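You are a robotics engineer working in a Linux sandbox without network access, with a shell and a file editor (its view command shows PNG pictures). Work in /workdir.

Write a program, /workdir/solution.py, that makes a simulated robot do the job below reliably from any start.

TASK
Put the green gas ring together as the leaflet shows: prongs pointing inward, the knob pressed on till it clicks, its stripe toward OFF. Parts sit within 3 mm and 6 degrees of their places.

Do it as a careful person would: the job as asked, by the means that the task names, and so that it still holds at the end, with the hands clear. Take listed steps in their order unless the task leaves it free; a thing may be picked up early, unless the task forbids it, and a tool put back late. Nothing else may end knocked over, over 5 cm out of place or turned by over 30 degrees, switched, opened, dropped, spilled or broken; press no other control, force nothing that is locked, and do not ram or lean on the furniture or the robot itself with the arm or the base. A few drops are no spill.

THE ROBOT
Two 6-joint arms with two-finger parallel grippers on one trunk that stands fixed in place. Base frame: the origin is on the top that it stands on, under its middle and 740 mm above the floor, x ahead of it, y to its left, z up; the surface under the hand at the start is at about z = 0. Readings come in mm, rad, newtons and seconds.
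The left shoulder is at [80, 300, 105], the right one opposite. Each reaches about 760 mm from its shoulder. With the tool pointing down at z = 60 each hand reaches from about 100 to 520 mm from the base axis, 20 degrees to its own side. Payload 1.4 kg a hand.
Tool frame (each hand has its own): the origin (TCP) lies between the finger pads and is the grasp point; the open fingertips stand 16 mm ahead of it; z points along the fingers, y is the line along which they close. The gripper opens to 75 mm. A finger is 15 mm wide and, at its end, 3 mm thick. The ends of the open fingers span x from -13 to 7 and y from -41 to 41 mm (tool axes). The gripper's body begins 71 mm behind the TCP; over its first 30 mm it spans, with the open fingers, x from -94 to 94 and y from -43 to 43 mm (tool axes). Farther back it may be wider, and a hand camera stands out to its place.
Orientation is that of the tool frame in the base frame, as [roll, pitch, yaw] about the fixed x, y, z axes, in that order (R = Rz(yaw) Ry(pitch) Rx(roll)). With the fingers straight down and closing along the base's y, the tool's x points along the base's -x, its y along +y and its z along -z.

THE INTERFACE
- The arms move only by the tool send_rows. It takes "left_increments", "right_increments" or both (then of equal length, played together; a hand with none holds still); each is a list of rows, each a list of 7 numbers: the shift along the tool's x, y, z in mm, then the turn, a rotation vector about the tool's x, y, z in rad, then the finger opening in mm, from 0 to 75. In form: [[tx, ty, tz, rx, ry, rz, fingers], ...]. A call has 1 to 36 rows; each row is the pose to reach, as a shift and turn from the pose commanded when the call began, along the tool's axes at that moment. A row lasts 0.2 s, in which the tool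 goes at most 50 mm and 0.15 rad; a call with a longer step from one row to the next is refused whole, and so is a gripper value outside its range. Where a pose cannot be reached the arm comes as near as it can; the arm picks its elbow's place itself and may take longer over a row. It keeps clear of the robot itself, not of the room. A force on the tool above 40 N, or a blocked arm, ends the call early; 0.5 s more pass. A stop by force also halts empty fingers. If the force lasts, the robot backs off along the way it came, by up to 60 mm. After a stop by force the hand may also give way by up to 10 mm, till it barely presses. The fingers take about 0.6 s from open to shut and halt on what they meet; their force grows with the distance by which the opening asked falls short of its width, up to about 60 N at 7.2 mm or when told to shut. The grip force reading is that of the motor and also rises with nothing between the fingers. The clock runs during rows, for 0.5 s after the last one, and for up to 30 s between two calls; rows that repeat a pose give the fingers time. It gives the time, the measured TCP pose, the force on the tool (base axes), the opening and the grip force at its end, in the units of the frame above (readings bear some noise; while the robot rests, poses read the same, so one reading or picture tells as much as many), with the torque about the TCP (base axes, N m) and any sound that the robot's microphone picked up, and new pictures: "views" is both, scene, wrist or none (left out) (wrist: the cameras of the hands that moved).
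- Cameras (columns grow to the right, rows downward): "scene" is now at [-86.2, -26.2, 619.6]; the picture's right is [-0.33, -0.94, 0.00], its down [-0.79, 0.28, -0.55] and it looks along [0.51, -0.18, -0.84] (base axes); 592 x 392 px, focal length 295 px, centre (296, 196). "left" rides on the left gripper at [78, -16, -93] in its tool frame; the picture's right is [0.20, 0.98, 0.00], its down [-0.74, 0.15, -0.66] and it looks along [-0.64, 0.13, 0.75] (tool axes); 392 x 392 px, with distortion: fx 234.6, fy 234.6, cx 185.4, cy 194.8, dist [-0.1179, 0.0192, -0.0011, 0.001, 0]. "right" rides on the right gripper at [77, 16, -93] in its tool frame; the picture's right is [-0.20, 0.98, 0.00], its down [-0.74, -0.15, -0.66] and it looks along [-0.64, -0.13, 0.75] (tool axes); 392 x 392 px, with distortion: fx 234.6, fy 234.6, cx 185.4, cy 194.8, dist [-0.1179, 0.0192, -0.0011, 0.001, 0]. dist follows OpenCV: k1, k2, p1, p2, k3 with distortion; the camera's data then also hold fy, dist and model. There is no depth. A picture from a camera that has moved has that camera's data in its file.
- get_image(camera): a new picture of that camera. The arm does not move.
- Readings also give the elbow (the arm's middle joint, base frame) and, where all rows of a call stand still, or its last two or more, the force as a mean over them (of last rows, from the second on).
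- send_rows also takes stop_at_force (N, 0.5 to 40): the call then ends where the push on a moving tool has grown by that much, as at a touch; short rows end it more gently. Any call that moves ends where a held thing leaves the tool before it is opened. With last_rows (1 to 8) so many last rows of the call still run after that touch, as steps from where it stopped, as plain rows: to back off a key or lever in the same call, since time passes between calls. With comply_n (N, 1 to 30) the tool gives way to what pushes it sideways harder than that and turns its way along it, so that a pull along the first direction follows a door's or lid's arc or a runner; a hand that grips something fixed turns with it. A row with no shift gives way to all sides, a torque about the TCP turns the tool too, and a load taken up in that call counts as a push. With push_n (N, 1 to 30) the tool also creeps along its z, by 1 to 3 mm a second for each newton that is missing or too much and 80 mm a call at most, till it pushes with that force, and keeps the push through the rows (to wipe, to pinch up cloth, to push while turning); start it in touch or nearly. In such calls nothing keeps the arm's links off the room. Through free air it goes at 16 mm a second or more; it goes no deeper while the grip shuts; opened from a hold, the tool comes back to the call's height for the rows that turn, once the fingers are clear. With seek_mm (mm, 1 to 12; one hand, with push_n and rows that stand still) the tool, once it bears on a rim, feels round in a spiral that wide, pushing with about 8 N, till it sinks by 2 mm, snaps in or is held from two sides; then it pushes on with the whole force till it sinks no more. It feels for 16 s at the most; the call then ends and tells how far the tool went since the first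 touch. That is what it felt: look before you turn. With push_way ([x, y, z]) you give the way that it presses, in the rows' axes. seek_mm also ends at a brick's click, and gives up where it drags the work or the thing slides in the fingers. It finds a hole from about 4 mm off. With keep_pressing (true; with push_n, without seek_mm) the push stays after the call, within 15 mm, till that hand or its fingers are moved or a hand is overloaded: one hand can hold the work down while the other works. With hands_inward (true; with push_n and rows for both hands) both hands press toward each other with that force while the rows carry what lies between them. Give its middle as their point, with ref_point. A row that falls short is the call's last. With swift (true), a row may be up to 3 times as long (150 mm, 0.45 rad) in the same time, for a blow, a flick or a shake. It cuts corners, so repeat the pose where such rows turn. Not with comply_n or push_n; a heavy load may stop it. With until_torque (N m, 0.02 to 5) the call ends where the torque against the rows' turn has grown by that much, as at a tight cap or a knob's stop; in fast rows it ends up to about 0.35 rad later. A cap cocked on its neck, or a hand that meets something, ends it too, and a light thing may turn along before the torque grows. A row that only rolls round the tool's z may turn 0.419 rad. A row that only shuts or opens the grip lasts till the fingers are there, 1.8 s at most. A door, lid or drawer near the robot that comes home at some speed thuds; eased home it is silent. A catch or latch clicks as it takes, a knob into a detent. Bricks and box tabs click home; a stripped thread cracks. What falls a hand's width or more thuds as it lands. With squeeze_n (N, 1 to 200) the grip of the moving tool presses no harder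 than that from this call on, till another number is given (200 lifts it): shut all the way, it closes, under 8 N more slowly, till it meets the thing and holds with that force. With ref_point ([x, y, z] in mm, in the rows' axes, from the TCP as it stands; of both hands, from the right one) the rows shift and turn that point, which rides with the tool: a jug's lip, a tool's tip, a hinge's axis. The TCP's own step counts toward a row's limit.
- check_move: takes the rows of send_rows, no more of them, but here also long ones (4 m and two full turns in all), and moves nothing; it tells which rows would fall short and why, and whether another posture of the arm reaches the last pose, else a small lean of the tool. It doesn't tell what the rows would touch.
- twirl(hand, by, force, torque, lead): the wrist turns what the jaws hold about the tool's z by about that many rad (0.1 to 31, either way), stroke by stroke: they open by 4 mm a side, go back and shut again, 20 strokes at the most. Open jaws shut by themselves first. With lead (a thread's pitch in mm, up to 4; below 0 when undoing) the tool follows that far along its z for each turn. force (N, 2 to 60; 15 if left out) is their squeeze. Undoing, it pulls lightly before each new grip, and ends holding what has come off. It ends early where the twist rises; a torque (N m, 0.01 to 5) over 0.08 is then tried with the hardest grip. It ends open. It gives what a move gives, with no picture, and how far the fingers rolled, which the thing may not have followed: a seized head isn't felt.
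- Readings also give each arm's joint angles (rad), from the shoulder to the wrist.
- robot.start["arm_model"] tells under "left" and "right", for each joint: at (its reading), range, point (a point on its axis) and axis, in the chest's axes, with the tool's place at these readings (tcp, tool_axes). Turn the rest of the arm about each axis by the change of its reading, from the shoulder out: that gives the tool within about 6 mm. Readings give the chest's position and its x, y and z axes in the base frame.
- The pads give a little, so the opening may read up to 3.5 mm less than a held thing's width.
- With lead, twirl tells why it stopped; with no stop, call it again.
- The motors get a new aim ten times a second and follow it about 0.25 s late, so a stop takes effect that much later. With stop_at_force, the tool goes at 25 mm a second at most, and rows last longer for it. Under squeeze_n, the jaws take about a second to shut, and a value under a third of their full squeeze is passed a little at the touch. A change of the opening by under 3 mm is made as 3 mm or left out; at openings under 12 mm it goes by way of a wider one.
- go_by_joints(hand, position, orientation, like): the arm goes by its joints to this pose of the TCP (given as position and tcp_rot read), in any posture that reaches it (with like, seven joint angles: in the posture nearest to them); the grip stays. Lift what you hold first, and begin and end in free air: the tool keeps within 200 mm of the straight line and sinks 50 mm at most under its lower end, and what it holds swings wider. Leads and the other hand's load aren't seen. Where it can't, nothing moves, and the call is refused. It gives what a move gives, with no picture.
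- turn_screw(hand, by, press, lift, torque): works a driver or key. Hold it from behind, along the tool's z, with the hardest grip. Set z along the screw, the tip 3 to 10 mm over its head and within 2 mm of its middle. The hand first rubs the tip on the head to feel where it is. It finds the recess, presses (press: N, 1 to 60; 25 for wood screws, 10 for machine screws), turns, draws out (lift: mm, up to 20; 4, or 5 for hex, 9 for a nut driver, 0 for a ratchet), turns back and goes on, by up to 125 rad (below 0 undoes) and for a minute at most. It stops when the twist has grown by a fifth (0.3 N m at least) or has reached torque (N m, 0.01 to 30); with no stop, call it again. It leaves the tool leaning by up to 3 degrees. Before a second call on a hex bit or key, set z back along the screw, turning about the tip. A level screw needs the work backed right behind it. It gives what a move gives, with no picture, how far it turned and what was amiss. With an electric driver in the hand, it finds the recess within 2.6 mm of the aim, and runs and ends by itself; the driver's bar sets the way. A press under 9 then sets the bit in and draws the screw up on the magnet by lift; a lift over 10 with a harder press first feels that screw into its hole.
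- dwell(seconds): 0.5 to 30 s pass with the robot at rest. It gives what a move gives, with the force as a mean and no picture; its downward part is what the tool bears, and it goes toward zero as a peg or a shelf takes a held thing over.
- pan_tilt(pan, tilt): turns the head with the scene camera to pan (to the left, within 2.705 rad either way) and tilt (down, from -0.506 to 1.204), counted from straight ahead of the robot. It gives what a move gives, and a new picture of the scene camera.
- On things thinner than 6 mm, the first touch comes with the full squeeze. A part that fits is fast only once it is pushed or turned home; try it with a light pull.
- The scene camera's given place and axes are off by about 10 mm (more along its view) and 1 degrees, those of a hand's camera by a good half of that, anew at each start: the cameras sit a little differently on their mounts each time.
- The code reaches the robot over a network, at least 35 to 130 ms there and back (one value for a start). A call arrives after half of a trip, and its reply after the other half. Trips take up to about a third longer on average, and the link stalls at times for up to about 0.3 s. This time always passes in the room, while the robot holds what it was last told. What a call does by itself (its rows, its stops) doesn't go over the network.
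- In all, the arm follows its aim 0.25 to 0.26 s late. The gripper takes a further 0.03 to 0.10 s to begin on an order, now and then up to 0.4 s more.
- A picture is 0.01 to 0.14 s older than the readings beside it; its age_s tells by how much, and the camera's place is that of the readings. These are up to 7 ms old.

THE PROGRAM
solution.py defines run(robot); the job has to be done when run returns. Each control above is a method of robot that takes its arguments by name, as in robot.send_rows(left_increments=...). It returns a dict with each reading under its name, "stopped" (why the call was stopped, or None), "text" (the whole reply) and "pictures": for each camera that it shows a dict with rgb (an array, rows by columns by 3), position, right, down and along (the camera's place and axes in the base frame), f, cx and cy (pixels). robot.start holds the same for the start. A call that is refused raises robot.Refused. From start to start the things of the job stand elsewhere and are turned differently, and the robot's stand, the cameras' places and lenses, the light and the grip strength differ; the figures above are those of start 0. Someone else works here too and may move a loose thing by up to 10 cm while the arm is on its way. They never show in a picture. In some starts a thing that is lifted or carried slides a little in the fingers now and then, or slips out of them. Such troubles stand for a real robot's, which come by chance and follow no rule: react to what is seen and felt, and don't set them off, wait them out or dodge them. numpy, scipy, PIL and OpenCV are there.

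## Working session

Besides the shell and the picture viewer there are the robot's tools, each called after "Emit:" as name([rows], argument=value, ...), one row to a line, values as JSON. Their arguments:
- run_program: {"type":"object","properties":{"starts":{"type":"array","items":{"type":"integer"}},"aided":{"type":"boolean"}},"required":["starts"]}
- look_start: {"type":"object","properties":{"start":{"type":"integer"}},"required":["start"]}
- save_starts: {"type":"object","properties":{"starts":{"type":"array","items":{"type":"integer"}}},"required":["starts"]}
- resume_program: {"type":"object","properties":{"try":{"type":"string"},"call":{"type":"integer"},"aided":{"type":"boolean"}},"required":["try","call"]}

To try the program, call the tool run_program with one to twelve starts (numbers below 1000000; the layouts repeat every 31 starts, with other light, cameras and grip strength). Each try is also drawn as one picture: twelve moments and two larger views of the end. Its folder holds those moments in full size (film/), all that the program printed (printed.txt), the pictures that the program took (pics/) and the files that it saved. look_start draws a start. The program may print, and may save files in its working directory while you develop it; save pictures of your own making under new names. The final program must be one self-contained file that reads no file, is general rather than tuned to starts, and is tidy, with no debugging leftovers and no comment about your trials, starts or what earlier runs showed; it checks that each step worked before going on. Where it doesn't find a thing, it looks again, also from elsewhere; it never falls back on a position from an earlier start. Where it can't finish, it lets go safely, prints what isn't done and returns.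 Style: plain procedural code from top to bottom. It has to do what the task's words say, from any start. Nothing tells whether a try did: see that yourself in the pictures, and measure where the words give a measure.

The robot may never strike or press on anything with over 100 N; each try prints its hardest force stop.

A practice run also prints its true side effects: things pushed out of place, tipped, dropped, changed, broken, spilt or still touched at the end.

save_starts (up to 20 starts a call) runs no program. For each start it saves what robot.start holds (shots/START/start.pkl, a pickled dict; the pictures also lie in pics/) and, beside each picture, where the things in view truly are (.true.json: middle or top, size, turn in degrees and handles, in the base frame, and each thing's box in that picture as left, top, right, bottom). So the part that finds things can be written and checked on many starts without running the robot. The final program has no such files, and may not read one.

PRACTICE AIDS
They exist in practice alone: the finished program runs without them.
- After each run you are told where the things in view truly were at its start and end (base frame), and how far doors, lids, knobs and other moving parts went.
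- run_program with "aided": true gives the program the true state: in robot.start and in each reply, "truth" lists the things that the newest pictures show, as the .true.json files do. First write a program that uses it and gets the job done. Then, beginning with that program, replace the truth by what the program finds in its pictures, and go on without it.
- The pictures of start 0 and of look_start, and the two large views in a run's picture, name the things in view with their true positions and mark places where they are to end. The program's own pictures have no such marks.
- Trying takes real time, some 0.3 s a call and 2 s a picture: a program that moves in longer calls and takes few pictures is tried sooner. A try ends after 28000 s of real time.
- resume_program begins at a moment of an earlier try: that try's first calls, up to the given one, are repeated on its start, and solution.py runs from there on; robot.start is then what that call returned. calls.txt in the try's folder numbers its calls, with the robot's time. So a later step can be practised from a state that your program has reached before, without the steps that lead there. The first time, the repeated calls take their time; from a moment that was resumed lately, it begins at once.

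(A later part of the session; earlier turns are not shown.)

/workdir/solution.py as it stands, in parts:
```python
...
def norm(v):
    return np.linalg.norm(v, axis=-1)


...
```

Emit:
run_program(starts=[317,318,319,320,321,322,323,324,325,326,327,328], aided=false)

```text
start 317: the program ran to its end; ended at 832 s after 427 calls; force stops 0; side effects: none; picture: runs/035_start317/film.png
truly, at the start (base frame, mm): gas ring body middle [266.0, -82.0, 37.0], turned -102.0 degrees; enamel drip dish middle [339.0, 192.0, 10.0], turned 16.0 degrees; burner head middle [144.0, 208.0, 16.0], turned -110.0 degrees; brass flame ring middle [42.0, 167.0, 7.0], turned -89.0 degrees; burner cap middle [251.0, -317.0, 8.0], turned 88.0 degrees; iron pot prong middle [366.0, -247.0, 44.0], turned 180.0 degrees; iron pot prong middle [365.0, -287.0, 44.0], turned 180.0 degrees; iron pot prong middle [365.0, -327.0, 44.0], turned 180.0 degrees; iron pot prong middle [365.0, -367.0, 44.0], turned 180.0 degrees; gas ring knob middle [305.0, -476.0, 14.0], turned 125.0 degrees; support rack middle [345.0, -307.0, 12.0], turned -90.0 degrees; leaflet middle [579.0, -93.0, 133.0], turned -94.0 degrees; wooden plunger middle [370.0, -585.0, 29.0], turned -90.0 degrees; drain plate middle [275.0, -585.0, 6.0], turned -90.0 degrees; rubber buffer middle [197.0, -555.0, 8.0], turned 90.0 degrees; tomato cup middle [175.0, 565.0, 21.0], turned -76.0 degrees
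truly, at the end (base frame, mm): gas ring body middle [266.0, -82.0, 37.0], turned -102.0 degrees; enamel drip dish middle [274.0, -85.0, 66.0], turned -8.0 degrees; burner head middle [274.0, -84.0, 77.0], turned -63.0 degrees; brass flame ring middle [274.0, -84.0, 93.0], turned 162.0 degrees; burner cap middle [275.0, -83.0, 102.0], turned -153.0 degrees; iron pot prong middle [331.0, -47.0, 90.0], turned 33.0 degrees; iron pot prong middle [237.0, -27.0, 90.0], turned 123.0 degrees; iron pot prong middle [311.0, -141.0, 90.0], turned -57.0 degrees; iron pot prong middle [217.0, -121.0, 90.0], turned -147.0 degrees; gas ring knob middle [164.0, -61.0, 73.0], turned -103.0 degrees; tomato cup middle [175.0, 565.0, 21.0], turned -76.0 degrees; bean cup middle [170.0, 660.0, 21.0], turned -84.0 degrees; drain plate middle [275.0, -585.0, 6.0], turned -90.0 degrees; wooden plunger middle [370.0, -585.0, 29.0], turned -90.0 degrees; omelette cup middle [175.0, 755.0, 21.0], turned -99.0 degrees; tofu press base middle [255.0, -785.0, 67.0], turned -90.0 degrees
The gas ring is put together.

start 318: the program ran to its end; ended at 1004 s after 476 calls; force stops 0; side effects: none; picture: runs/035_start318/film.png
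truly, at the start (base frame, mm): gas ring body middle [339.0, 149.0, 37.0], turned -94.0 degrees; enamel drip dish middle [352.0, 393.0, 10.0], turned -122.0 degrees; burner head middle [187.0, 359.0, 16.0], turned 154.0 degrees; brass flame ring middle [208.0, 470.0, 7.0], turned -153.0 degrees; burner cap middle [77.0, -93.0, 8.0], turned -13.0 degrees; iron pot prong middle [416.0, -29.0, 44.0], turned 178.0 degrees; iron pot prong middle [414.0, -69.0, 44.0], turned 178.0 degrees; iron pot prong middle [413.0, -109.0, 44.0], turned 178.0 degrees; iron pot prong middle [412.0, -149.0, 44.0], turned 178.0 degrees; gas ring knob middle [154.0, -218.0, 14.0], turned -144.0 degrees; wooden plunger middle [370.0, -335.0, 29.0], turned -90.0 degrees; drain plate middle [275.0, -335.0, 6.0], turned -90.0 degrees; leaflet middle [600.0, 184.0, 133.0], turned -91.0 degrees; rubber buffer middle [197.0, -305.0, 8.0], turned 90.0 degrees; support rack middle [394.0, -88.0, 12.0], turned -92.0 degrees; press bar middle [380.0, -535.0, 7.0], turned -90.0 degrees
truly, at the end (base frame, mm): gas ring body middle [339.0, 149.0, 37.0], turned -94.0 degrees; enamel drip dish middle [347.0, 148.0, 66.0], turned -149.0 degrees; burner head middle [347.0, 148.0, 77.0], turned 102.0 degrees; brass flame ring middle [347.0, 148.0, 93.0], turned 118.0 degrees; burner cap middle [347.0, 148.0, 102.0], turned -137.0 degrees; iron pot prong middle [303.0, 200.0, 90.0], turned 131.0 degrees; iron pot prong middle [296.0, 104.0, 90.0], turned -139.0 degrees; iron pot prong middle [398.0, 193.0, 90.0], turned 41.0 degrees; iron pot prong middle [391.0, 97.0, 90.0], turned -49.0 degrees; gas ring knob middle [235.0, 156.0, 73.0], turned -94.0 degrees; tofu press base middle [255.0, -535.0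, 67.0], turned -90.0 degrees; long side board middle [335.0, -702.0, 40.0], turned -180.0 degrees; long side board middle [335.0, -744.0, 40.0], turned -180.0 degrees; press bar middle [380.0, -535.0, 7.0], turned -90.0 degrees; long board rack middle [335.0, -723.0, 10.0], turned -90.0 degrees; tomato cup middle [175.0, 815.0, 21.0], turned -76.0 degrees
The gas ring is put together.

start 319: the program ran to its end; ended at 934 s after 434 calls; force stops 0; side effects: none; picture: runs/035_start319/film.png
truly, at the start (base frame, mm): gas ring body middle [311.0, 394.0, 37.0], turned -94.0 degrees; enamel drip dish middle [251.0, 607.0, 10.0], turned -13.0 degrees; burner head middle [50.0, 481.0, 16.0], turned -61.0 degrees; brass flame ring middle [385.0, 720.0, 7.0], turned -69.0 degrees; burner cap middle [277.0, 18.0, 8.0], turned -171.0 degrees; iron pot prong middle [344.0, 244.0, 44.0], turned -171.0 degrees; iron pot prong middle [350.0, 204.0, 44.0], turned -171.0 degrees; iron pot prong middle [356.0, 165.0, 44.0], turned -171.0 degrees; iron pot prong middle [363.0, 125.0, 44.0], turned -171.0 degrees; gas ring knob middle [177.0, 118.0, 14.0], turned -62.0 degrees; press bar middle [380.0, -285.0, 7.0], turned -90.0 degrees; leaflet middle [569.0, -285.0, 133.0], turned -90.0 degrees; support rack middle [333.0, 181.0, 12.0], turned -81.0 degrees; tofu press base middle [255.0, -285.0, 67.0], turned -90.0 degrees; long side board middle [335.0, -452.0, 40.0], turned -180.0 degrees; long board rack middle [335.0, -473.0, 10.0], turned -90.0 degrees
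truly, at the end (base frame, mm): gas ring body middle [311.0, 394.0, 37.0], turned -94.0 degrees; enamel drip dish middle [320.0, 393.0, 66.0], turned -2.0 degrees; burner head middle [319.0, 394.0, 77.0], turned -113.0 degrees; brass flame ring middle [319.0, 394.0, 93.0], turned -85.0 degrees; burner cap middle [320.0, 394.0, 102.0], turned -7.0 degrees; iron pot prong middle [267.0, 350.0, 90.0], turned -139.0 degrees; iron pot prong middle [275.0, 445.0, 90.0], turned 131.0 degrees; iron pot prong middle [371.0, 438.0, 90.0], turned 41.0 degrees; iron pot prong middle [364.0, 342.0, 90.0], turned -49.0 degrees; gas ring knob middle [207.0, 402.0, 73.0], turned -95.0 degrees; tofu press base middle [255.0, -285.0, 67.0], turned -90.0 degrees
The gas ring is put together.

start 320: the program ran to its end; ended at 1095 s after 546 calls; force stops 0; side effects: none; picture: runs/035_start320/film.png
truly, at the start (base frame, mm): gas ring body middle [256.0, 111.0, 37.0], turned -92.0 degrees; enamel drip dish middle [327.0, 307.0, 10.0], turned 6.0 degrees; burner head middle [155.0, 430.0, 16.0], turned 155.0 degrees; brass flame ring middle [204.0, 321.0, 7.0], turned -16.0 degrees; burner cap middle [418.0, -58.0, 8.0], turned -101.0 degrees; iron pot prong middle [261.0, -87.0, 44.0], turned -149.0 degrees; iron pot prong middle [282.0, -121.0, 44.0], turned -149.0 degrees; iron pot prong middle [302.0, -156.0, 44.0], turned -149.0 degrees; iron pot prong middle [322.0, -190.0, 44.0], turned -149.0 degrees; gas ring knob middle [128.0, -90.0, 14.0], turned -18.0 degrees; wooden plunger middle [370.0, -385.0, 29.0], turned -90.0 degrees; drain plate middle [275.0, -385.0, 6.0], turned -90.0 degrees; support rack middle [275.0, -149.0, 12.0],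 turned -59.0 degrees; rubber buffer middle [197.0, -355.0, 8.0], turned 90.0 degrees; leaflet middle [581.0, 121.0, 133.0], turned -91.0 degrees; press bar middle [380.0, -585.0, 7.0], turned -90.0 degrees
truly, at the end (base frame, mm): gas ring body middle [251.0, 51.0, 37.0], turned -95.0 degrees; enamel drip dish middle [259.0, 50.0, 66.0], turned 24.0 degrees; burner head middle [258.0, 50.0, 77.0], turned 138.0 degrees; brass flame ring middle [258.0, 49.0, 93.0], turned -56.0 degrees; burner cap middle [258.0, 49.0, 102.0], turned -131.0 degrees; iron pot prong middle [311.0, 94.0, 90.0], turned 40.0 degrees; iron pot prong middle [301.0, -2.0, 90.0], turned -50.0 degrees; iron pot prong middle [215.0, 103.0, 90.0], turned 130.0 degrees; iron pot prong middle [206.0, 7.0, 90.0], turned -140.0 degrees; gas ring knob middle [147.0, 61.0, 73.0], turned -96.0 degrees; tofu press base middle [255.0, -585.0, 67.0], turned -90.0 degrees; tomato cup middle [175.0, 765.0, 21.0], turned -76.0 degrees; long side board middle [335.0, -752.0, 40.0], turned -180.0 degrees; press bar middle [380.0, -585.0, 7.0], turned -90.0 degrees; drain plate middle [275.0, -385.0, 6.0], turned -90.0 degrees; long side board middle [335.0, -794.0, 40.0], turned -180.0 degrees
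The gas ring is put together.

start 321: the program ran to its end; ended at 895 s after 419 calls; force stops 0; side effects: none; picture: runs/035_start321/film.png
truly, at the start (base frame, mm): gas ring body middle [344.0, 440.0, 37.0], turned -85.0 degrees; enamel drip dish middle [364.0, 722.0, 10.0], turned 50.0 degrees; burner head middle [122.0, 594.0, 16.0], turned -19.0 degrees; brass flame ring middle [220.0, 714.0, 7.0], turned 11.0 degrees; burner cap middle [205.0, 154.0, 8.0], turned -166.0 degrees; iron pot prong middle [333.0, 198.0, 44.0], turned -141.0 degrees; iron pot prong middle [358.0, 167.0, 44.0], turned -141.0 degrees; iron pot prong middle [383.0, 136.0, 44.0], turned -141.0 degrees; iron pot prong middle [409.0, 105.0, 44.0], turned -141.0 degrees; gas ring knob middle [220.0, 48.0, 14.0], turned 11.0 degrees; press bar middle [380.0, -285.0, 7.0], turned -90.0 degrees; leaflet middle [569.0, -285.0, 133.0], turned -90.0 degrees; tofu press base middle [255.0, -285.0, 67.0], turned -90.0 degrees; long side board middle [335.0, -452.0, 40.0], turned -180.0 degrees; support rack middle [355.0, 139.0, 12.0], turned -51.0 degrees; long board rack middle [335.0, -473.0, 10.0], turned -90.0 degrees
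truly, at the end (base frame, mm): gas ring body middle [344.0, 440.0, 37.0], turned -85.0 degrees; enamel drip dish middle [353.0, 441.0, 66.0], turned -17.0 degrees; burner head middle [352.0, 441.0, 77.0], turned -74.0 degrees; brass flame ring middle [353.0, 441.0, 93.0], turned -20.0 degrees; burner cap middle [353.0, 441.0, 102.0], turned -114.0 degrees; iron pot prong middle [300.0, 485.0, 90.0], turned 140.0 degrees; iron pot prong middle [309.0, 389.0, 90.0], turned -130.0 degrees; iron pot prong middle [404.0, 397.0, 90.0], turned -40.0 degrees; iron pot prong middle [396.0, 493.0, 90.0], turned 50.0 degrees; gas ring knob middle [240.0, 431.0, 73.0], turned -86.0 degrees; long board rack middle [335.0, -473.0, 10.0], turned -90.0 degrees; tofu press base middle [255.0, -285.0, 67.0], turned -90.0 degrees
The gas ring is put together.

start 322: the program ran to its end; ended at 885 s after 440 calls; force stops 0; side effects: none; picture: runs/035_start322/film.png
truly, at the start (base frame, mm): gas ring body middle [285.0, -4.0, 37.0], turned -92.0 degrees; enamel drip dish middle [429.0, 286.0, 10.0], turned 117.0 degrees; burner head middle [255.0, 226.0, 16.0], turned -178.0 degrees; brass flame ring middle [78.0, 124.0, 7.0], turned 61.0 degrees; burner cap middle [255.0, -171.0, 8.0], turned 88.0 degrees; iron pot prong middle [364.0, -171.0, 44.0], turned -168.0 degrees; iron pot prong middle [372.0, -210.0, 44.0], turned -168.0 degrees; iron pot prong middle [381.0, -249.0, 44.0], turned -168.0 degrees; iron pot prong middle [389.0, -288.0, 44.0], turned -168.0 degrees; gas ring knob middle [162.0, -214.0, 14.0], turned -37.0 degrees; support rack middle [357.0, -234.0, 12.0], turned -78.0 degrees; wooden plunger middle [370.0, -485.0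, 29.0], turned -90.0 degrees; drain plate middle [275.0, -485.0, 6.0], turned -90.0 degrees; leaflet middle [592.0, -48.0, 133.0], turned -98.0 degrees; rubber buffer middle [197.0, -520.0, 8.0], turned 90.0 degrees; press bar middle [380.0, -685.0, 7.0], turned -90.0 degrees
truly, at the end (base frame, mm): gas ring body middle [285.0, -4.0, 37.0], turned -92.0 degrees; enamel drip dish middle [293.0, -5.0, 66.0], turned 46.0 degrees; burner head middle [293.0, -4.0, 77.0], turned 145.0 degrees; brass flame ring middle [293.0, -5.0, 93.0], turned 59.0 degrees; burner cap middle [293.0, -4.0, 102.0], turned 74.0 degrees; iron pot prong middle [247.0, 46.0, 90.0], turned 133.0 degrees; iron pot prong middle [343.0, 43.0, 90.0], turned 43.0 degrees; iron pot prong middle [340.0, -54.0, 90.0], turned -47.0 degrees; iron pot prong middle [244.0, -50.0, 90.0], turned -137.0 degrees; gas ring knob middle [181.0, 0.0, 73.0], turned -91.0 degrees; tomato cup middle [175.0, 665.0, 21.0], turned -76.0 degrees; tofu press base middle [255.0, -685.0, 67.0], turned -90.0 degrees; bean cup middle [170.0, 760.0, 21.0], turned -84.0 degrees; press bar middle [380.0, -685.0, 7.0], turned -90.0 degrees; omelette cup middle [175.0, 855.0, 21.0], turned -99.0 degrees; long side board middle [335.0, -852.0, 40.0], turned -180.0 degrees
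The gas ring is put together.

start 323: the program ran to its end; ended at 1080 s after 526 calls; force stops 0; side effects: none; picture: runs/035_start323/film.png
truly, at the start (base frame, mm): gas ring body middle [337.0, 111.0, 37.0], turned -84.0 degrees; enamel drip dish middle [382.0, 331.0, 10.0], turned -106.0 degrees; burner head middle [242.0, 337.0, 16.0], turned 88.0 degrees; brass flame ring middle [125.0, 427.0, 7.0], turned 58.0 degrees; burner cap middle [121.0, -52.0, 8.0], turned 27.0 degrees; iron pot prong middle [351.0, -60.0, 44.0], turned -163.0 degrees; iron pot prong middle [362.0, -98.0, 44.0], turned -163.0 degrees; iron pot prong middle [374.0, -137.0, 44.0], turned -163.0 degrees; iron pot prong middle [385.0, -175.0, 44.0], turned -163.0 degrees; gas ring knob middle [227.0, -225.0, 14.0], turned -107.0 degrees; wooden plunger middle [370.0, -385.0, 29.0], turned -90.0 degrees; drain plate middle [275.0, -385.0, 6.0], turned -90.0 degrees; support rack middle [349.0, -123.0, 12.0], turned -73.0 degrees; rubber buffer middle [197.0, -355.0, 8.0], turned 90.0 degrees; leaflet middle [616.0, 85.0, 133.0], turned -90.0 degrees; press bar middle [380.0, -585.0, 7.0], turned -90.0 degrees
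truly, at the end (base frame, mm): gas ring body middle [260.0, 113.0, 37.0], turned -83.0 degrees; enamel drip dish middle [268.0, 114.0, 66.0], turned 160.0 degrees; burner head middle [268.0, 114.0, 77.0], turned 36.0 degrees; brass flame ring middle [268.0, 114.0, 93.0], turned 48.0 degrees; burner cap middle [269.0, 114.0, 102.0], turned -11.0 degrees; iron pot prong middle [215.0, 156.0, 90.0], turned 142.0 degrees; iron pot prong middle [322.0, 73.0, 90.0], turned -38.0 degrees; iron pot prong middle [311.0, 168.0, 90.0], turned 52.0 degrees; iron pot prong middle [227.0, 61.0, 90.0], turned -128.0 degrees; gas ring knob middle [157.0, 101.0, 73.0], turned -82.0 degrees; tofu press base middle [255.0, -585.0, 67.0], turned -90.0 degrees; tomato cup middle [175.0, 765.0, 21.0], turned -76.0 degrees; long side board middle [335.0, -752.0, 40.0], turned -180.0 degrees; press bar middle [380.0, -585.0, 7.0], turned -90.0 degrees; long side board middle [335.0, -794.0, 40.0], turned -180.0 degrees; drain plate middle [275.0, -385.0, 6.0], turned -90.0 degrees
The gas ring is put together.

start 324: the program ran to its end; ended at 880 s after 431 calls; force stops 0; side effects: none; picture: runs/035_start324/film.png
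truly, at the start (base frame, mm): gas ring body middle [310.0, 397.0, 37.0], turned -91.0 degrees; enamel drip dish middle [313.0, 603.0, 10.0], turned 98.0 degrees; burner head middle [102.0, 527.0, 16.0], turned -3.0 degrees; brass flame ring middle [260.0, 750.0, 7.0], turned -81.0 degrees; burner cap middle [97.0, 153.0, 8.0], turned -172.0 degrees; iron pot prong middle [399.0, 243.0, 44.0], turned -167.0 degrees; iron pot prong middle [408.0, 204.0, 44.0], turned -167.0 degrees; iron pot prong middle [417.0, 165.0, 44.0], turned -167.0 degrees; iron pot prong middle [426.0, 126.0, 44.0], turned -167.0 degrees; gas ring knob middle [202.0, 245.0, 14.0], turned -174.0 degrees; press bar middle [380.0, -285.0, 7.0], turned -90.0 degrees; support rack middle [393.0, 180.0, 12.0], turned -77.0 degrees; leaflet middle [569.0, -285.0, 133.0], turned -90.0 degrees; tofu press base middle [255.0, -285.0, 67.0], turned -90.0 degrees; long side board middle [335.0, -452.0, 40.0], turned -180.0 degrees; long board rack middle [335.0, -473.0, 10.0], turned -90.0 degrees
truly, at the end (base frame, mm): gas ring body middle [310.0, 397.0, 37.0], turned -91.0 degrees; enamel drip dish middle [319.0, 398.0, 66.0], turned 73.0 degrees; burner head middle [318.0, 397.0, 77.0], turned -51.0 degrees; brass flame ring middle [318.0, 397.0, 93.0], turned -106.0 degrees; burner cap middle [318.0, 396.0, 102.0], turned -65.0 degrees; iron pot prong middle [367.0, 444.0, 90.0], turned 44.0 degrees; iron pot prong middle [366.0, 348.0, 90.0], turned -46.0 degrees; iron pot prong middle [271.0, 446.0, 90.0], turned 134.0 degrees; iron pot prong middle [269.0, 351.0, 90.0], turned -136.0 degrees; gas ring knob middle [206.0, 400.0, 73.0], turned -91.0 degrees; tofu press base middle [255.0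, -285.0, 67.0], turned -90.0 degrees
The gas ring is put together.

start 325: the program ran to its end; ended at 820 s after 404 calls; force stops 0; side effects: none; picture: runs/035_start325/film.png
truly, at the start (base frame, mm): gas ring body middle [322.0, 422.0, 37.0], turned -97.0 degrees; enamel drip dish middle [389.0, 679.0, 10.0], turned -4.0 degrees; burner head middle [118.0, 585.0, 16.0], turned -137.0 degrees; brass flame ring middle [224.0, 701.0, 7.0], turned 122.0 degrees; burner cap middle [89.0, 155.0, 8.0], turned -109.0 degrees; iron pot prong middle [306.0, 216.0, 44.0], turned 142.0 degrees; iron pot prong middle [281.0, 185.0, 44.0], turned 142.0 degrees; iron pot prong middle [256.0, 153.0, 44.0], turned 142.0 degrees; iron pot prong middle [232.0, 122.0, 44.0], turned 142.0 degrees; gas ring knob middle [414.0, 257.0, 14.0], turned 72.0 degrees; press bar middle [380.0, -285.0, 7.0], turned -90.0 degrees; leaflet middle [569.0, -285.0, 133.0], turned -90.0 degrees; tofu press base middle [255.0, -285.0, 67.0], turned -90.0 degrees; long side board middle [335.0, -452.0, 40.0], turned -180.0 degrees; support rack middle [253.0, 181.0, 12.0], turned -128.0 degrees; long board rack middle [335.0, -473.0, 10.0], turned -90.0 degrees
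truly, at the end (base frame, mm): gas ring body middle [322.0, 422.0, 37.0], turned -97.0 degrees; enamel drip dish middle [330.0, 421.0, 66.0], turned -34.0 degrees; burner head middle [330.0, 421.0, 77.0], turned 178.0 degrees; brass flame ring middle [330.0, 421.0, 93.0], turned 105.0 degrees; burner cap middle [330.0, 420.0, 102.0], turned 6.0 degrees; iron pot prong middle [372.0, 367.0, 90.0], turned -52.0 degrees; iron pot prong middle [288.0, 475.0, 90.0], turned 128.0 degrees; iron pot prong middle [276.0, 379.0, 90.0], turned -142.0 degrees; iron pot prong middle [384.0, 462.0, 90.0], turned 38.0 degrees; gas ring knob middle [219.0, 435.0, 73.0], turned -97.0 degrees; tofu press base middle [255.0, -285.0, 67.0], turned -90.0 degrees
The gas ring is put together.

start 326: the program ran to its end; ended at 877 s after 427 calls; force stops 0; side effects: none; picture: runs/035_start326/film.png
truly, at the start (base frame, mm): gas ring body middle [300.0, 387.0, 37.0], turned -89.0 degrees; enamel drip dish middle [325.0, 693.0, 10.0], turned 103.0 degrees; burner head middle [110.0, 582.0, 16.0], turned 89.0 degrees; brass flame ring middle [193.0, 548.0, 7.0], turned 85.0 degrees; burner cap middle [414.0, 28.0, 8.0], turned 79.0 degrees; iron pot prong middle [271.0, 205.0, 44.0], turned 158.0 degrees; iron pot prong middle [256.0, 168.0, 44.0], turned 158.0 degrees; iron pot prong middle [241.0, 131.0, 44.0], turned 158.0 degrees; iron pot prong middle [226.0, 94.0, 44.0], turned 158.0 degrees; gas ring knob middle [519.0, 211.0, 14.0], turned -7.0 degrees; press bar middle [380.0, -285.0, 7.0], turned -90.0 degrees; leaflet middle [569.0, -285.0, 133.0], turned -90.0 degrees; tofu press base middle [255.0, -285.0, 67.0], turned -90.0 degrees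; long side board middle [335.0, -452.0, 40.0], turned -180.0 degrees; long board rack middle [335.0, -473.0, 10.0], turned -90.0 degrees; long side board middle [335.0, -494.0, 40.0], turned -180.0 degrees
truly, at the end (base frame, mm): gas ring body middle [300.0, 387.0, 37.0], turned -89.0 degrees; enamel drip dish middle [308.0, 388.0, 66.0], turned 128.0 degrees; burner head middle [308.0, 388.0, 77.0], turned 6.0 degrees; brass flame ring middle [308.0, 388.0, 93.0], turned 38.0 degrees; burner cap middle [308.0, 387.0, 102.0], turned 68.0 degrees; iron pot prong middle [261.0, 338.0, 90.0], turned -134.0 degrees; iron pot prong middle [259.0, 435.0, 90.0], turned 136.0 degrees; iron pot prong middle [357.0, 340.0, 90.0], turned -44.0 degrees; iron pot prong middle [355.0, 436.0, 90.0], turned 46.0 degrees; gas ring knob middle [196.0, 385.0, 73.0], turned -88.0 degrees; tofu press base middle [255.0, -285.0, 67.0], turned -90.0 degrees
The gas ring is put together.

start 327: the program ran to its end; ended at 1130 s after 527 calls; force stops 0; side effects: none; picture: runs/035_start327/film.png
truly, at the start (base frame, mm): gas ring body middle [361.0, -138.0, 37.0], turned -42.0 degrees; enamel drip dish middle [138.0, 113.0, 10.0], turned -142.0 degrees; burner head middle [263.0, 40.0, 16.0], turned -61.0 degrees; brass flame ring middle [184.0, -27.0, 7.0], turned -124.0 degrees; burner cap middle [395.0, -484.0, 8.0], turned -123.0 degrees; iron pot prong middle [534.0, -208.0, 44.0], turned -116.0 degrees; iron pot prong middle [570.0, -225.0, 44.0], turned -116.0 degrees; iron pot prong middle [606.0, -243.0, 44.0], turned -116.0 degrees; iron pot prong middle [642.0, -261.0, 44.0], turned -116.0 degrees; gas ring knob middle [379.0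, -379.0, 14.0], turned -64.0 degrees; support rack middle [579.0, -252.0, 12.0], turned -26.0 degrees; leaflet middle [548.0, 49.0, 133.0], turned -42.0 degrees; drain plate middle [679.0, -502.0, 6.0], turned -45.0 degrees; wooden plunger middle [746.0, -435.0, 29.0], turned -45.0 degrees
truly, at the end (base frame, mm): gas ring body middle [273.0, -173.0, 37.0], turned -38.0 degrees; enamel drip dish middle [279.0, -167.0, 66.0], turned -164.0 degrees; burner head middle [278.0, -166.0, 77.0], turned -131.0 degrees; brass flame ring middle [278.0, -166.0, 93.0], turned 96.0 degrees; burner cap middle [278.0, -166.0, 102.0], turned -70.0 degrees; iron pot prong middle [346.0, -159.0, 90.0], turned 7.0 degrees; iron pot prong middle [271.0, -99.0, 90.0], turned 97.0 degrees; iron pot prong middle [211.0, -174.0, 90.0], turned -174.0 degrees; iron pot prong middle [286.0, -234.0, 90.0], turned -83.0 degrees; gas ring knob middle [209.0, -254.0, 73.0], turned -38.0 degrees; leaflet middle [-103.0, 674.0, 133.0], turned -45.0 degrees; omelette cup middle [-339.0, 375.0, 21.0], turned -54.0 degrees; bean cup middle [-276.0, 304.0, 21.0], turned -39.0 degrees; tomato cup middle [-205.0, 240.0, 21.0], turned -31.0 degrees
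The gas ring is put together.

start 328: the program ran to its end; ended at 858 s after 431 calls; force stops 0; side effects: none; picture: runs/035_start328/film.png
truly, at the start (base frame, mm): gas ring body middle [260.0, 393.0, 37.0], turned -86.0 degrees; enamel drip dish middle [329.0, 737.0, 10.0], turned -56.0 degrees; burner head middle [68.0, 636.0, 16.0], turned 51.0 degrees; brass flame ring middle [203.0, 580.0, 7.0], turned -70.0 degrees; burner cap middle [132.0, 173.0, 8.0], turned -15.0 degrees; iron pot prong middle [357.0, 214.0, 44.0], turned 173.0 degrees; iron pot prong middle [352.0, 175.0, 44.0], turned 173.0 degrees; iron pot prong middle [347.0, 135.0, 44.0], turned 173.0 degrees; iron pot prong middle [341.0, 95.0, 44.0], turned 173.0 degrees; gas ring knob middle [440.0, 153.0, 14.0], turned 100.0 degrees; press bar middle [380.0, -285.0, 7.0], turned -90.0 degrees; leaflet middle [569.0, -285.0, 133.0], turned -90.0 degrees; tofu press base middle [255.0, -285.0, 67.0], turned -90.0 degrees; support rack middle [329.0, 157.0, 12.0], turned -97.0 degrees; long side board middle [335.0, -452.0, 40.0], turned -180.0 degrees; leaflet middle [579.0, 382.0, 133.0], turned -89.0 degrees
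truly, at the end (base frame, mm): gas ring body middle [260.0, 393.0, 37.0], turned -86.0 degrees; enamel drip dish middle [268.0, 394.0, 66.0], turned -28.0 degrees; burner head middle [268.0, 394.0, 77.0], turned -18.0 degrees; brass flame ring middle [267.0, 394.0, 93.0], turned -19.0 degrees; burner cap middle [267.0, 394.0, 102.0], turned 61.0 degrees; iron pot prong middle [223.0, 342.0, 90.0], turned -131.0 degrees; iron pot prong middle [217.0, 438.0, 90.0], turned 139.0 degrees; iron pot prong middle [312.0, 445.0, 90.0], turned 49.0 degrees; iron pot prong middle [319.0, 349.0, 90.0], turned -42.0 degrees; gas ring knob middle [156.0, 386.0, 73.0], turned -87.0 degrees; tofu press base middle [255.0, -285.0, 67.0], turned -90.0 degrees
The gas ring is put together.
```

```bash
cd /workdir; cat > dev/meas035.py <<'E'
import numpy as np
# body x,y,yaw | dish, head, ring, cap (x,y,z) | prongs (x,y,z,yaw) | knob (x,y,z,yaw): copied from the run's reply
D={317:"266 -82 -102 274 -85 66 274 -84 77 274 -84 93 275 -83 102 331 -47 90 33 237 -27 90 123 311 -141 90 -57 217 -121 90 -147 164 -61 73 -103",
318:"339 149 -94 347 148 66 347 148 77 347 148 93 347 148 102 303 200 90 131 296 104 90 -139 398 193 90 41 391 97 90 -49 235 156 73 -94",
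319:"311 394 -94 320 393 66 319 394 77 319 394 93 320 394 102 267 350 90 -139 275 445 90 131 371 438 90 41 364 342 90 -49 207 402 73 -95",
320:"251 51 -95 259 50 66 258 50 77 258 49 93 258 49 102 311 94 90 40 301 -2 90 -50 215 103 90 130 206 7 90 -140 147 61 73 -96",
321:"344 440 -85 353 441 66 352 441 77 353 441 93 353 441 102 300 485 90 140 309 389 90 -130 404 397 90 -40 396 493 90 50 240 431 73 -86",
322:"285 -4 -92 293 -5 66 293 -4 77 293 -5 93 293 -4 102 247 46 90 133 343 43 90 43 340 -54 90 -47 244 -50 90 -137 181 0 73 -91",
323:"260 113 -83 268 114 66 268 114 77 268 114 93 269 114 102 215 156 90 142 322 73 90 -38 311 168 90 52 227 61 90 -128 157 101 73 -82",
324:"310 397 -91 319 398 66 318 397 77 318 397 93 318 396 102 367 444 90 44 366 348 90 -46 271 446 90 134 269 351 90 -136 206 400 73 -91",
325:"322 422 -97 330 421 66 330 421 77 330 421 93 330 420 102 372 367 90 -52 288 475 90 128 276 379 90 -142 384 462 90 38 219 435 73 -97",
326:"300 387 -89 308 388 66 308 388 77 308 388 93 308 387 102 261 338 90 -134 259 435 90 136 357 340 90 -44 355 436 90 46 196 385 73 -88",
327:"273 -173 -38 279 -167 66 278 -166 77 278 -166 93 278 -166 102 346 -159 90 7 271 -99 90 97 211 -174 90 -174 286 -234 90 -83 209 -254 73 -38",
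328:"260 393 -86 268 394 66 268 394 77 267 394 93 267 394 102 223 342 90 -131 217 438 90 139 312 445 90 49 319 349 90 -42 156 386 73 -87"}
w=lambda a:(a+180)%360-180
for k,s in D.items():
    v=np.array(s.split(),float);a=v[2]+90;e=lambda d:np.array([np.cos(np.radians(d)),np.sin(np.radians(d))]);c=v[:2]+8*e(a)
    r=[np.linalg.norm(p-[*c,z]) for p,z in zip(v[3:15].reshape(4,3),(66,77,93,102))];P=v[15:31].reshape(4,4);pd=[];pa=[];used=set()
    for p in P:
        d=min((45,135,-45,-135),key=lambda d:np.linalg.norm(c+68*e(a+d)-p[:2]));used.add(d);pd.append(np.linalg.norm(p[:3]-[*(c+68*e(a+d)),90]));pa.append(abs(w(p[3]-a-d)))
    print(k,'round %.1f mm | %d sockets, prongs %.1f mm %.0f deg | knob %.1f mm %.0f deg'%(max(r),len(used),max(pd),max(pa),np.linalg.norm(v[31:34]-[*(c-112*e(a)),73]),abs(w(v[34]-v[2]))))
E
python3 dev/meas035.py; head -5 runs/035_start320/calls.txt; sed -n 200,204p runs/035_start320/calls.txt | cut -c1-300; for r in runs/035_start3*; do echo $r $(grep -ci "left the tool" $r/calls.txt) $(grep -ci "thud" $r/calls.txt) $(grep -ci snap $r/calls.txt) $(grep -c pan_tilt $r/calls.txt); done; cmp solution.py runs/035_start320/solution.py && echo same
```

```text
317 round 1.3 mm | 4 sockets, prongs 0.4 mm 0 deg | knob 0.7 mm 1 deg
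318 round 0.4 mm | 4 sockets, prongs 0.7 mm 0 deg | knob 0.4 mm 0 deg
319 round 1.2 mm | 4 sockets, prongs 1.3 mm 0 deg | knob 0.8 mm 1 deg
320 round 1.6 mm | 4 sockets, prongs 1.7 mm 0 deg | knob 1.0 mm 1 deg
321 round 1.1 mm | 4 sockets, prongs 0.8 mm 0 deg | knob 0.4 mm 1 deg
322 round 0.7 mm | 4 sockets, prongs 1.0 mm 0 deg | knob 0.4 mm 1 deg
323 round 1.1 mm | 4 sockets, prongs 1.3 mm 0 deg | knob 0.7 mm 1 deg
324 round 1.5 mm | 4 sockets, prongs 1.4 mm 0 deg | knob 1.2 mm 0 deg
325 round 1.0 mm | 4 sockets, prongs 1.0 mm 0 deg | knob 0.4 mm 0 deg
326 round 0.9 mm | 4 sockets, prongs 0.6 mm 0 deg | knob 0.2 mm 1 deg
327 round 1.1 mm | 4 sockets, prongs 1.4 mm 1 deg | knob 1.0 mm 0 deg
328 round 1.1 mm | 4 sockets, prongs 0.6 mm 1 deg | knob 0.4 mm 1 deg
1 0.8 s go_by_joints
2 0.8 s check_move
3 3.8 s send_rows
4 4.5 s go_by_joints
5 4.6 s check_move
200 419.5 s send_rows
201 419.6 s get_image
202 424.1 s send_rows
203 424.1 s get_image
204 426.2 s send_rows
runs/035_start317 0 0 0 6
runs/035_start318 0 0 0 6
runs/035_start319 0 0 0 6
runs/035_start320 0 0 0 12
runs/035_start321 0 0 0 6
runs/035_start322 0 0 0 6
runs/035_start323 0 0 0 12
runs/035_start324 0 0 0 6
runs/035_start325 0 0 0 6
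runs/035_start326 0 0 0 6
runs/035_start327 0 0 0 12
runs/035_start328 0 0 0 6
same
```

View /workdir/runs/035_start327/film.png

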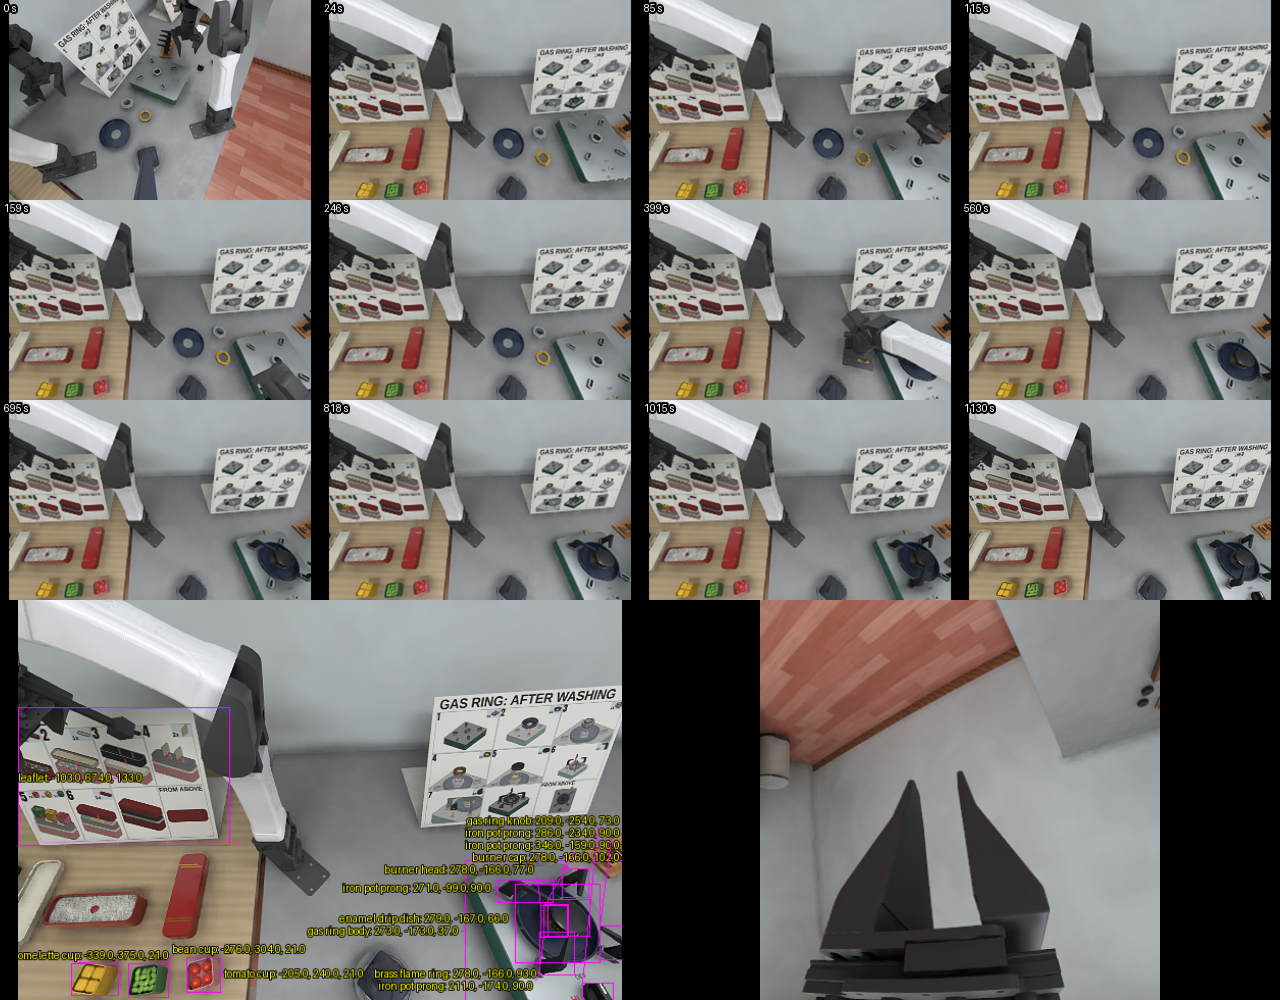

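```bash
cd /workdir; for r in runs/035_start3*; do echo $r $(grep go_by_joints $r/calls.txt | awk 'NR>2{printf "%s@%d ",$1,$2}') "| pan" $(grep pan_tilt $r/calls.txt | awk 'NR%6==1{printf "%d ",$2}') "| imgs" $(grep -c get_image $r/calls.txt); done; ls runs/035_start318/pics | head -20; ls runs/035_start318/pics | wc -l; cat runs/035_start318/pics/$(ls runs/035_start318/pics | grep json | sed -n 30p) | head -c 600
```

```text
runs/035_start317 417@813 | pan 15 | imgs 107
runs/035_start318 466@985 | pan 16 | imgs 120
runs/035_start319 231@496 275@593 345@739 422@911 424@915 | pan 17 | imgs 111
runs/035_start320 213@434 238@468 408@801 447@877 535@1072 | pan 15 138 | imgs 129
runs/035_start321 408@875 | pan 16 | imgs 112
runs/035_start322 428@862 430@866 | pan 15 | imgs 112
runs/035_start323 426@863 509@1046 511@1050 | pan 15 240 | imgs 123
runs/035_start324 421@863 | pan 16 | imgs 112
runs/035_start325 319@646 393@797 | pan 16 | imgs 106
runs/035_start326 417@857 | pan 15 | imgs 110
runs/035_start327 252@535 420@889 515@1104 | pan 15 97 | imgs 133
runs/035_start328 420@837 | pan 16 | imgs 114
000_left.json
000_left.png
000_right.json
000_right.png
000_scene.json
000_scene.png
013_left.json
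013_left.png
014_right.json
014_right.png
015_scene.json
015_scene.png
016_scene.json
016_scene.png
017_scene.json
017_scene.png
028_scene.json
028_scene.png
029_scene.json
029_scene.png
258
{"position": [260.3, 332.1, 128.6], "right": [-0.9557, 0.0823, -0.2826], "down": [-0.1382, 0.7221, 0.6778], "along": [0.2598, 0.6868, -0.6788], "f": 234.6, "cx": 185.4, "cy": 194.8, "fy": 234.6, "dist": [-0.1179, 0.0192, -0.0011, 0.001, 0], "model": "radial", "age_s": 0.103}
```

```bash
cd /workdir; cat > dev/q69.py <<'E'
import cv2,glob,numpy as np,os
ev=[(319,231),(319,275),(319,345),(320,213),(320,238),(320,408),(320,447),(323,426),(325,319),(327,252),(327,420)]
rows=[]
for s,c in ev:
    fs=sorted(f for f in glob.glob(f'runs/035_start{s}/pics/*.png') if 'scene' not in f);n=[int(os.path.basename(f)[:3]) for f in fs];i=np.searchsorted(n,c)
    calls=open(f'runs/035_start{s}/calls.txt').read().splitlines()
    print(s,c,' | '.join(l.split(' ',1)[1].replace(' s ',' ') for l in calls[c-4:c+4]))
    r=[]
    for f in fs[i-1:i+2]:
        im=cv2.resize(cv2.imread(f)[:300,40:340],(250,250));cv2.putText(im,f'{s} {os.path.basename(f)[:3]}',(4,16),0,.55,(0,0,255),2);r.append(im)
    rows.append(np.hstack(r))
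rows.append(rows[0]*0)
cv2.imwrite('v/a.png',np.hstack([np.vstack(rows[:6]),np.vstack(rows[6:])]))
E
python3 dev/q69.py
```

```text
319 231 486.5 get_image | 491.7 send_rows | 495.2 send_rows | 496.1 go_by_joints | 497.6 send_rows | 497.7 get_image | 502.6 send_rows | 502.7 get_image
319 275 585.5 send_rows | 589.5 send_rows | 593.0 send_rows | 593.9 go_by_joints | 595.3 send_rows | 595.5 get_image | 600.2 send_rows | 600.4 get_image
319 345 730.0 get_image | 735.1 send_rows | 738.6 send_rows | 739.5 go_by_joints | 740.9 send_rows | 741.0 get_image | 745.8 send_rows | 746.0 get_image
320 213 431.3 check_move | 431.4 check_move | 433.6 send_rows | 434.3 go_by_joints | 435.9 send_rows | 435.9 check_move | 438.3 send_rows | 438.7 check_move
320 238 465.6 check_move | 465.6 check_move | 467.9 send_rows | 468.7 go_by_joints | 470.2 send_rows | 470.8 check_move | 472.5 send_rows | 472.6 get_image
320 408 793.2 send_rows | 797.1 send_rows | 800.5 send_rows | 801.2 go_by_joints | 802.4 send_rows | 802.5 get_image | 806.8 send_rows | 810.8 send_rows
320 447 868.8 get_image | 873.6 send_rows | 877.0 send_rows | 877.7 go_by_joints | 878.9 send_rows | 878.9 get_image | 883.1 send_rows | 887.1 send_rows
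323 426 855.3 send_rows | 859.2 send_rows | 862.6 send_rows | 863.4 go_by_joints | 864.8 send_rows | 864.9 get_image | 869.5 send_rows | 869.6 get_image
325 319 636.8 get_image | 641.9 send_rows | 645.3 send_rows | 646.0 go_by_joints | 647.2 send_rows | 647.3 get_image | 652.0 send_rows | 652.1 get_image
327 252 526.8 get_image | 531.5 send_rows | 534.9 send_rows | 535.6 go_by_joints | 537.0 send_rows | 537.1 get_image | 541.7 send_rows | 541.7 get_image
327 420 880.9 get_image | 885.5 send_rows | 888.9 send_rows | 889.7 go_by_joints | 891.0 send_rows | 891.1 get_image | 895.4 send_rows | 895.5 get_image
```

View /workdir/v/a.png

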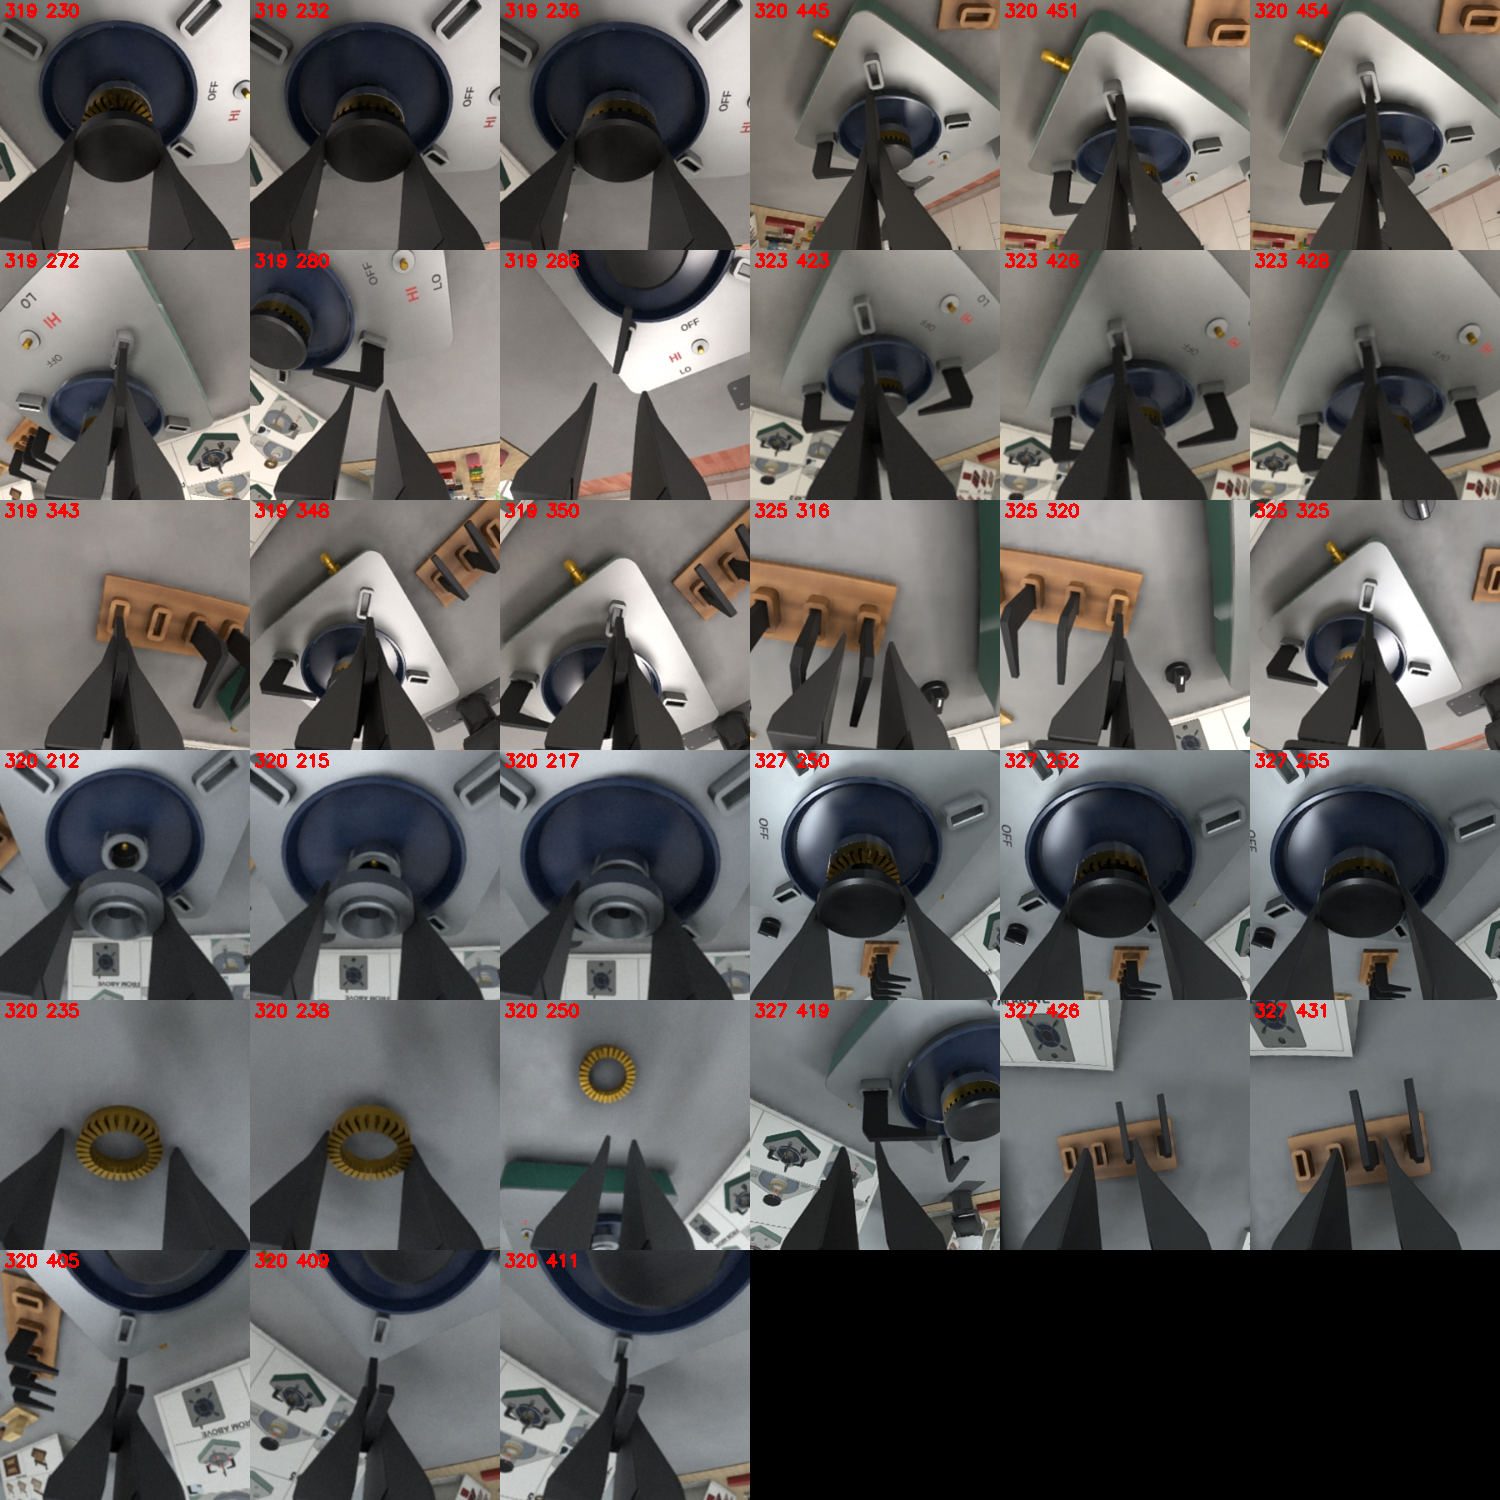

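```bash
cd /workdir; python3 - <<'E'
s=open('dev/q69.py').read()
s=s.replace("if 'scene' not in f)","if 'scene' not in f and '000_' not in f)").replace("    print(s,c,","    i=sum('get_image' in l for l in calls[:c]);assert len(fs)==sum('get_image' in l for l in calls)\n    0 and print(s,c,")
exec(s)
E
```

```text
(no output)
```

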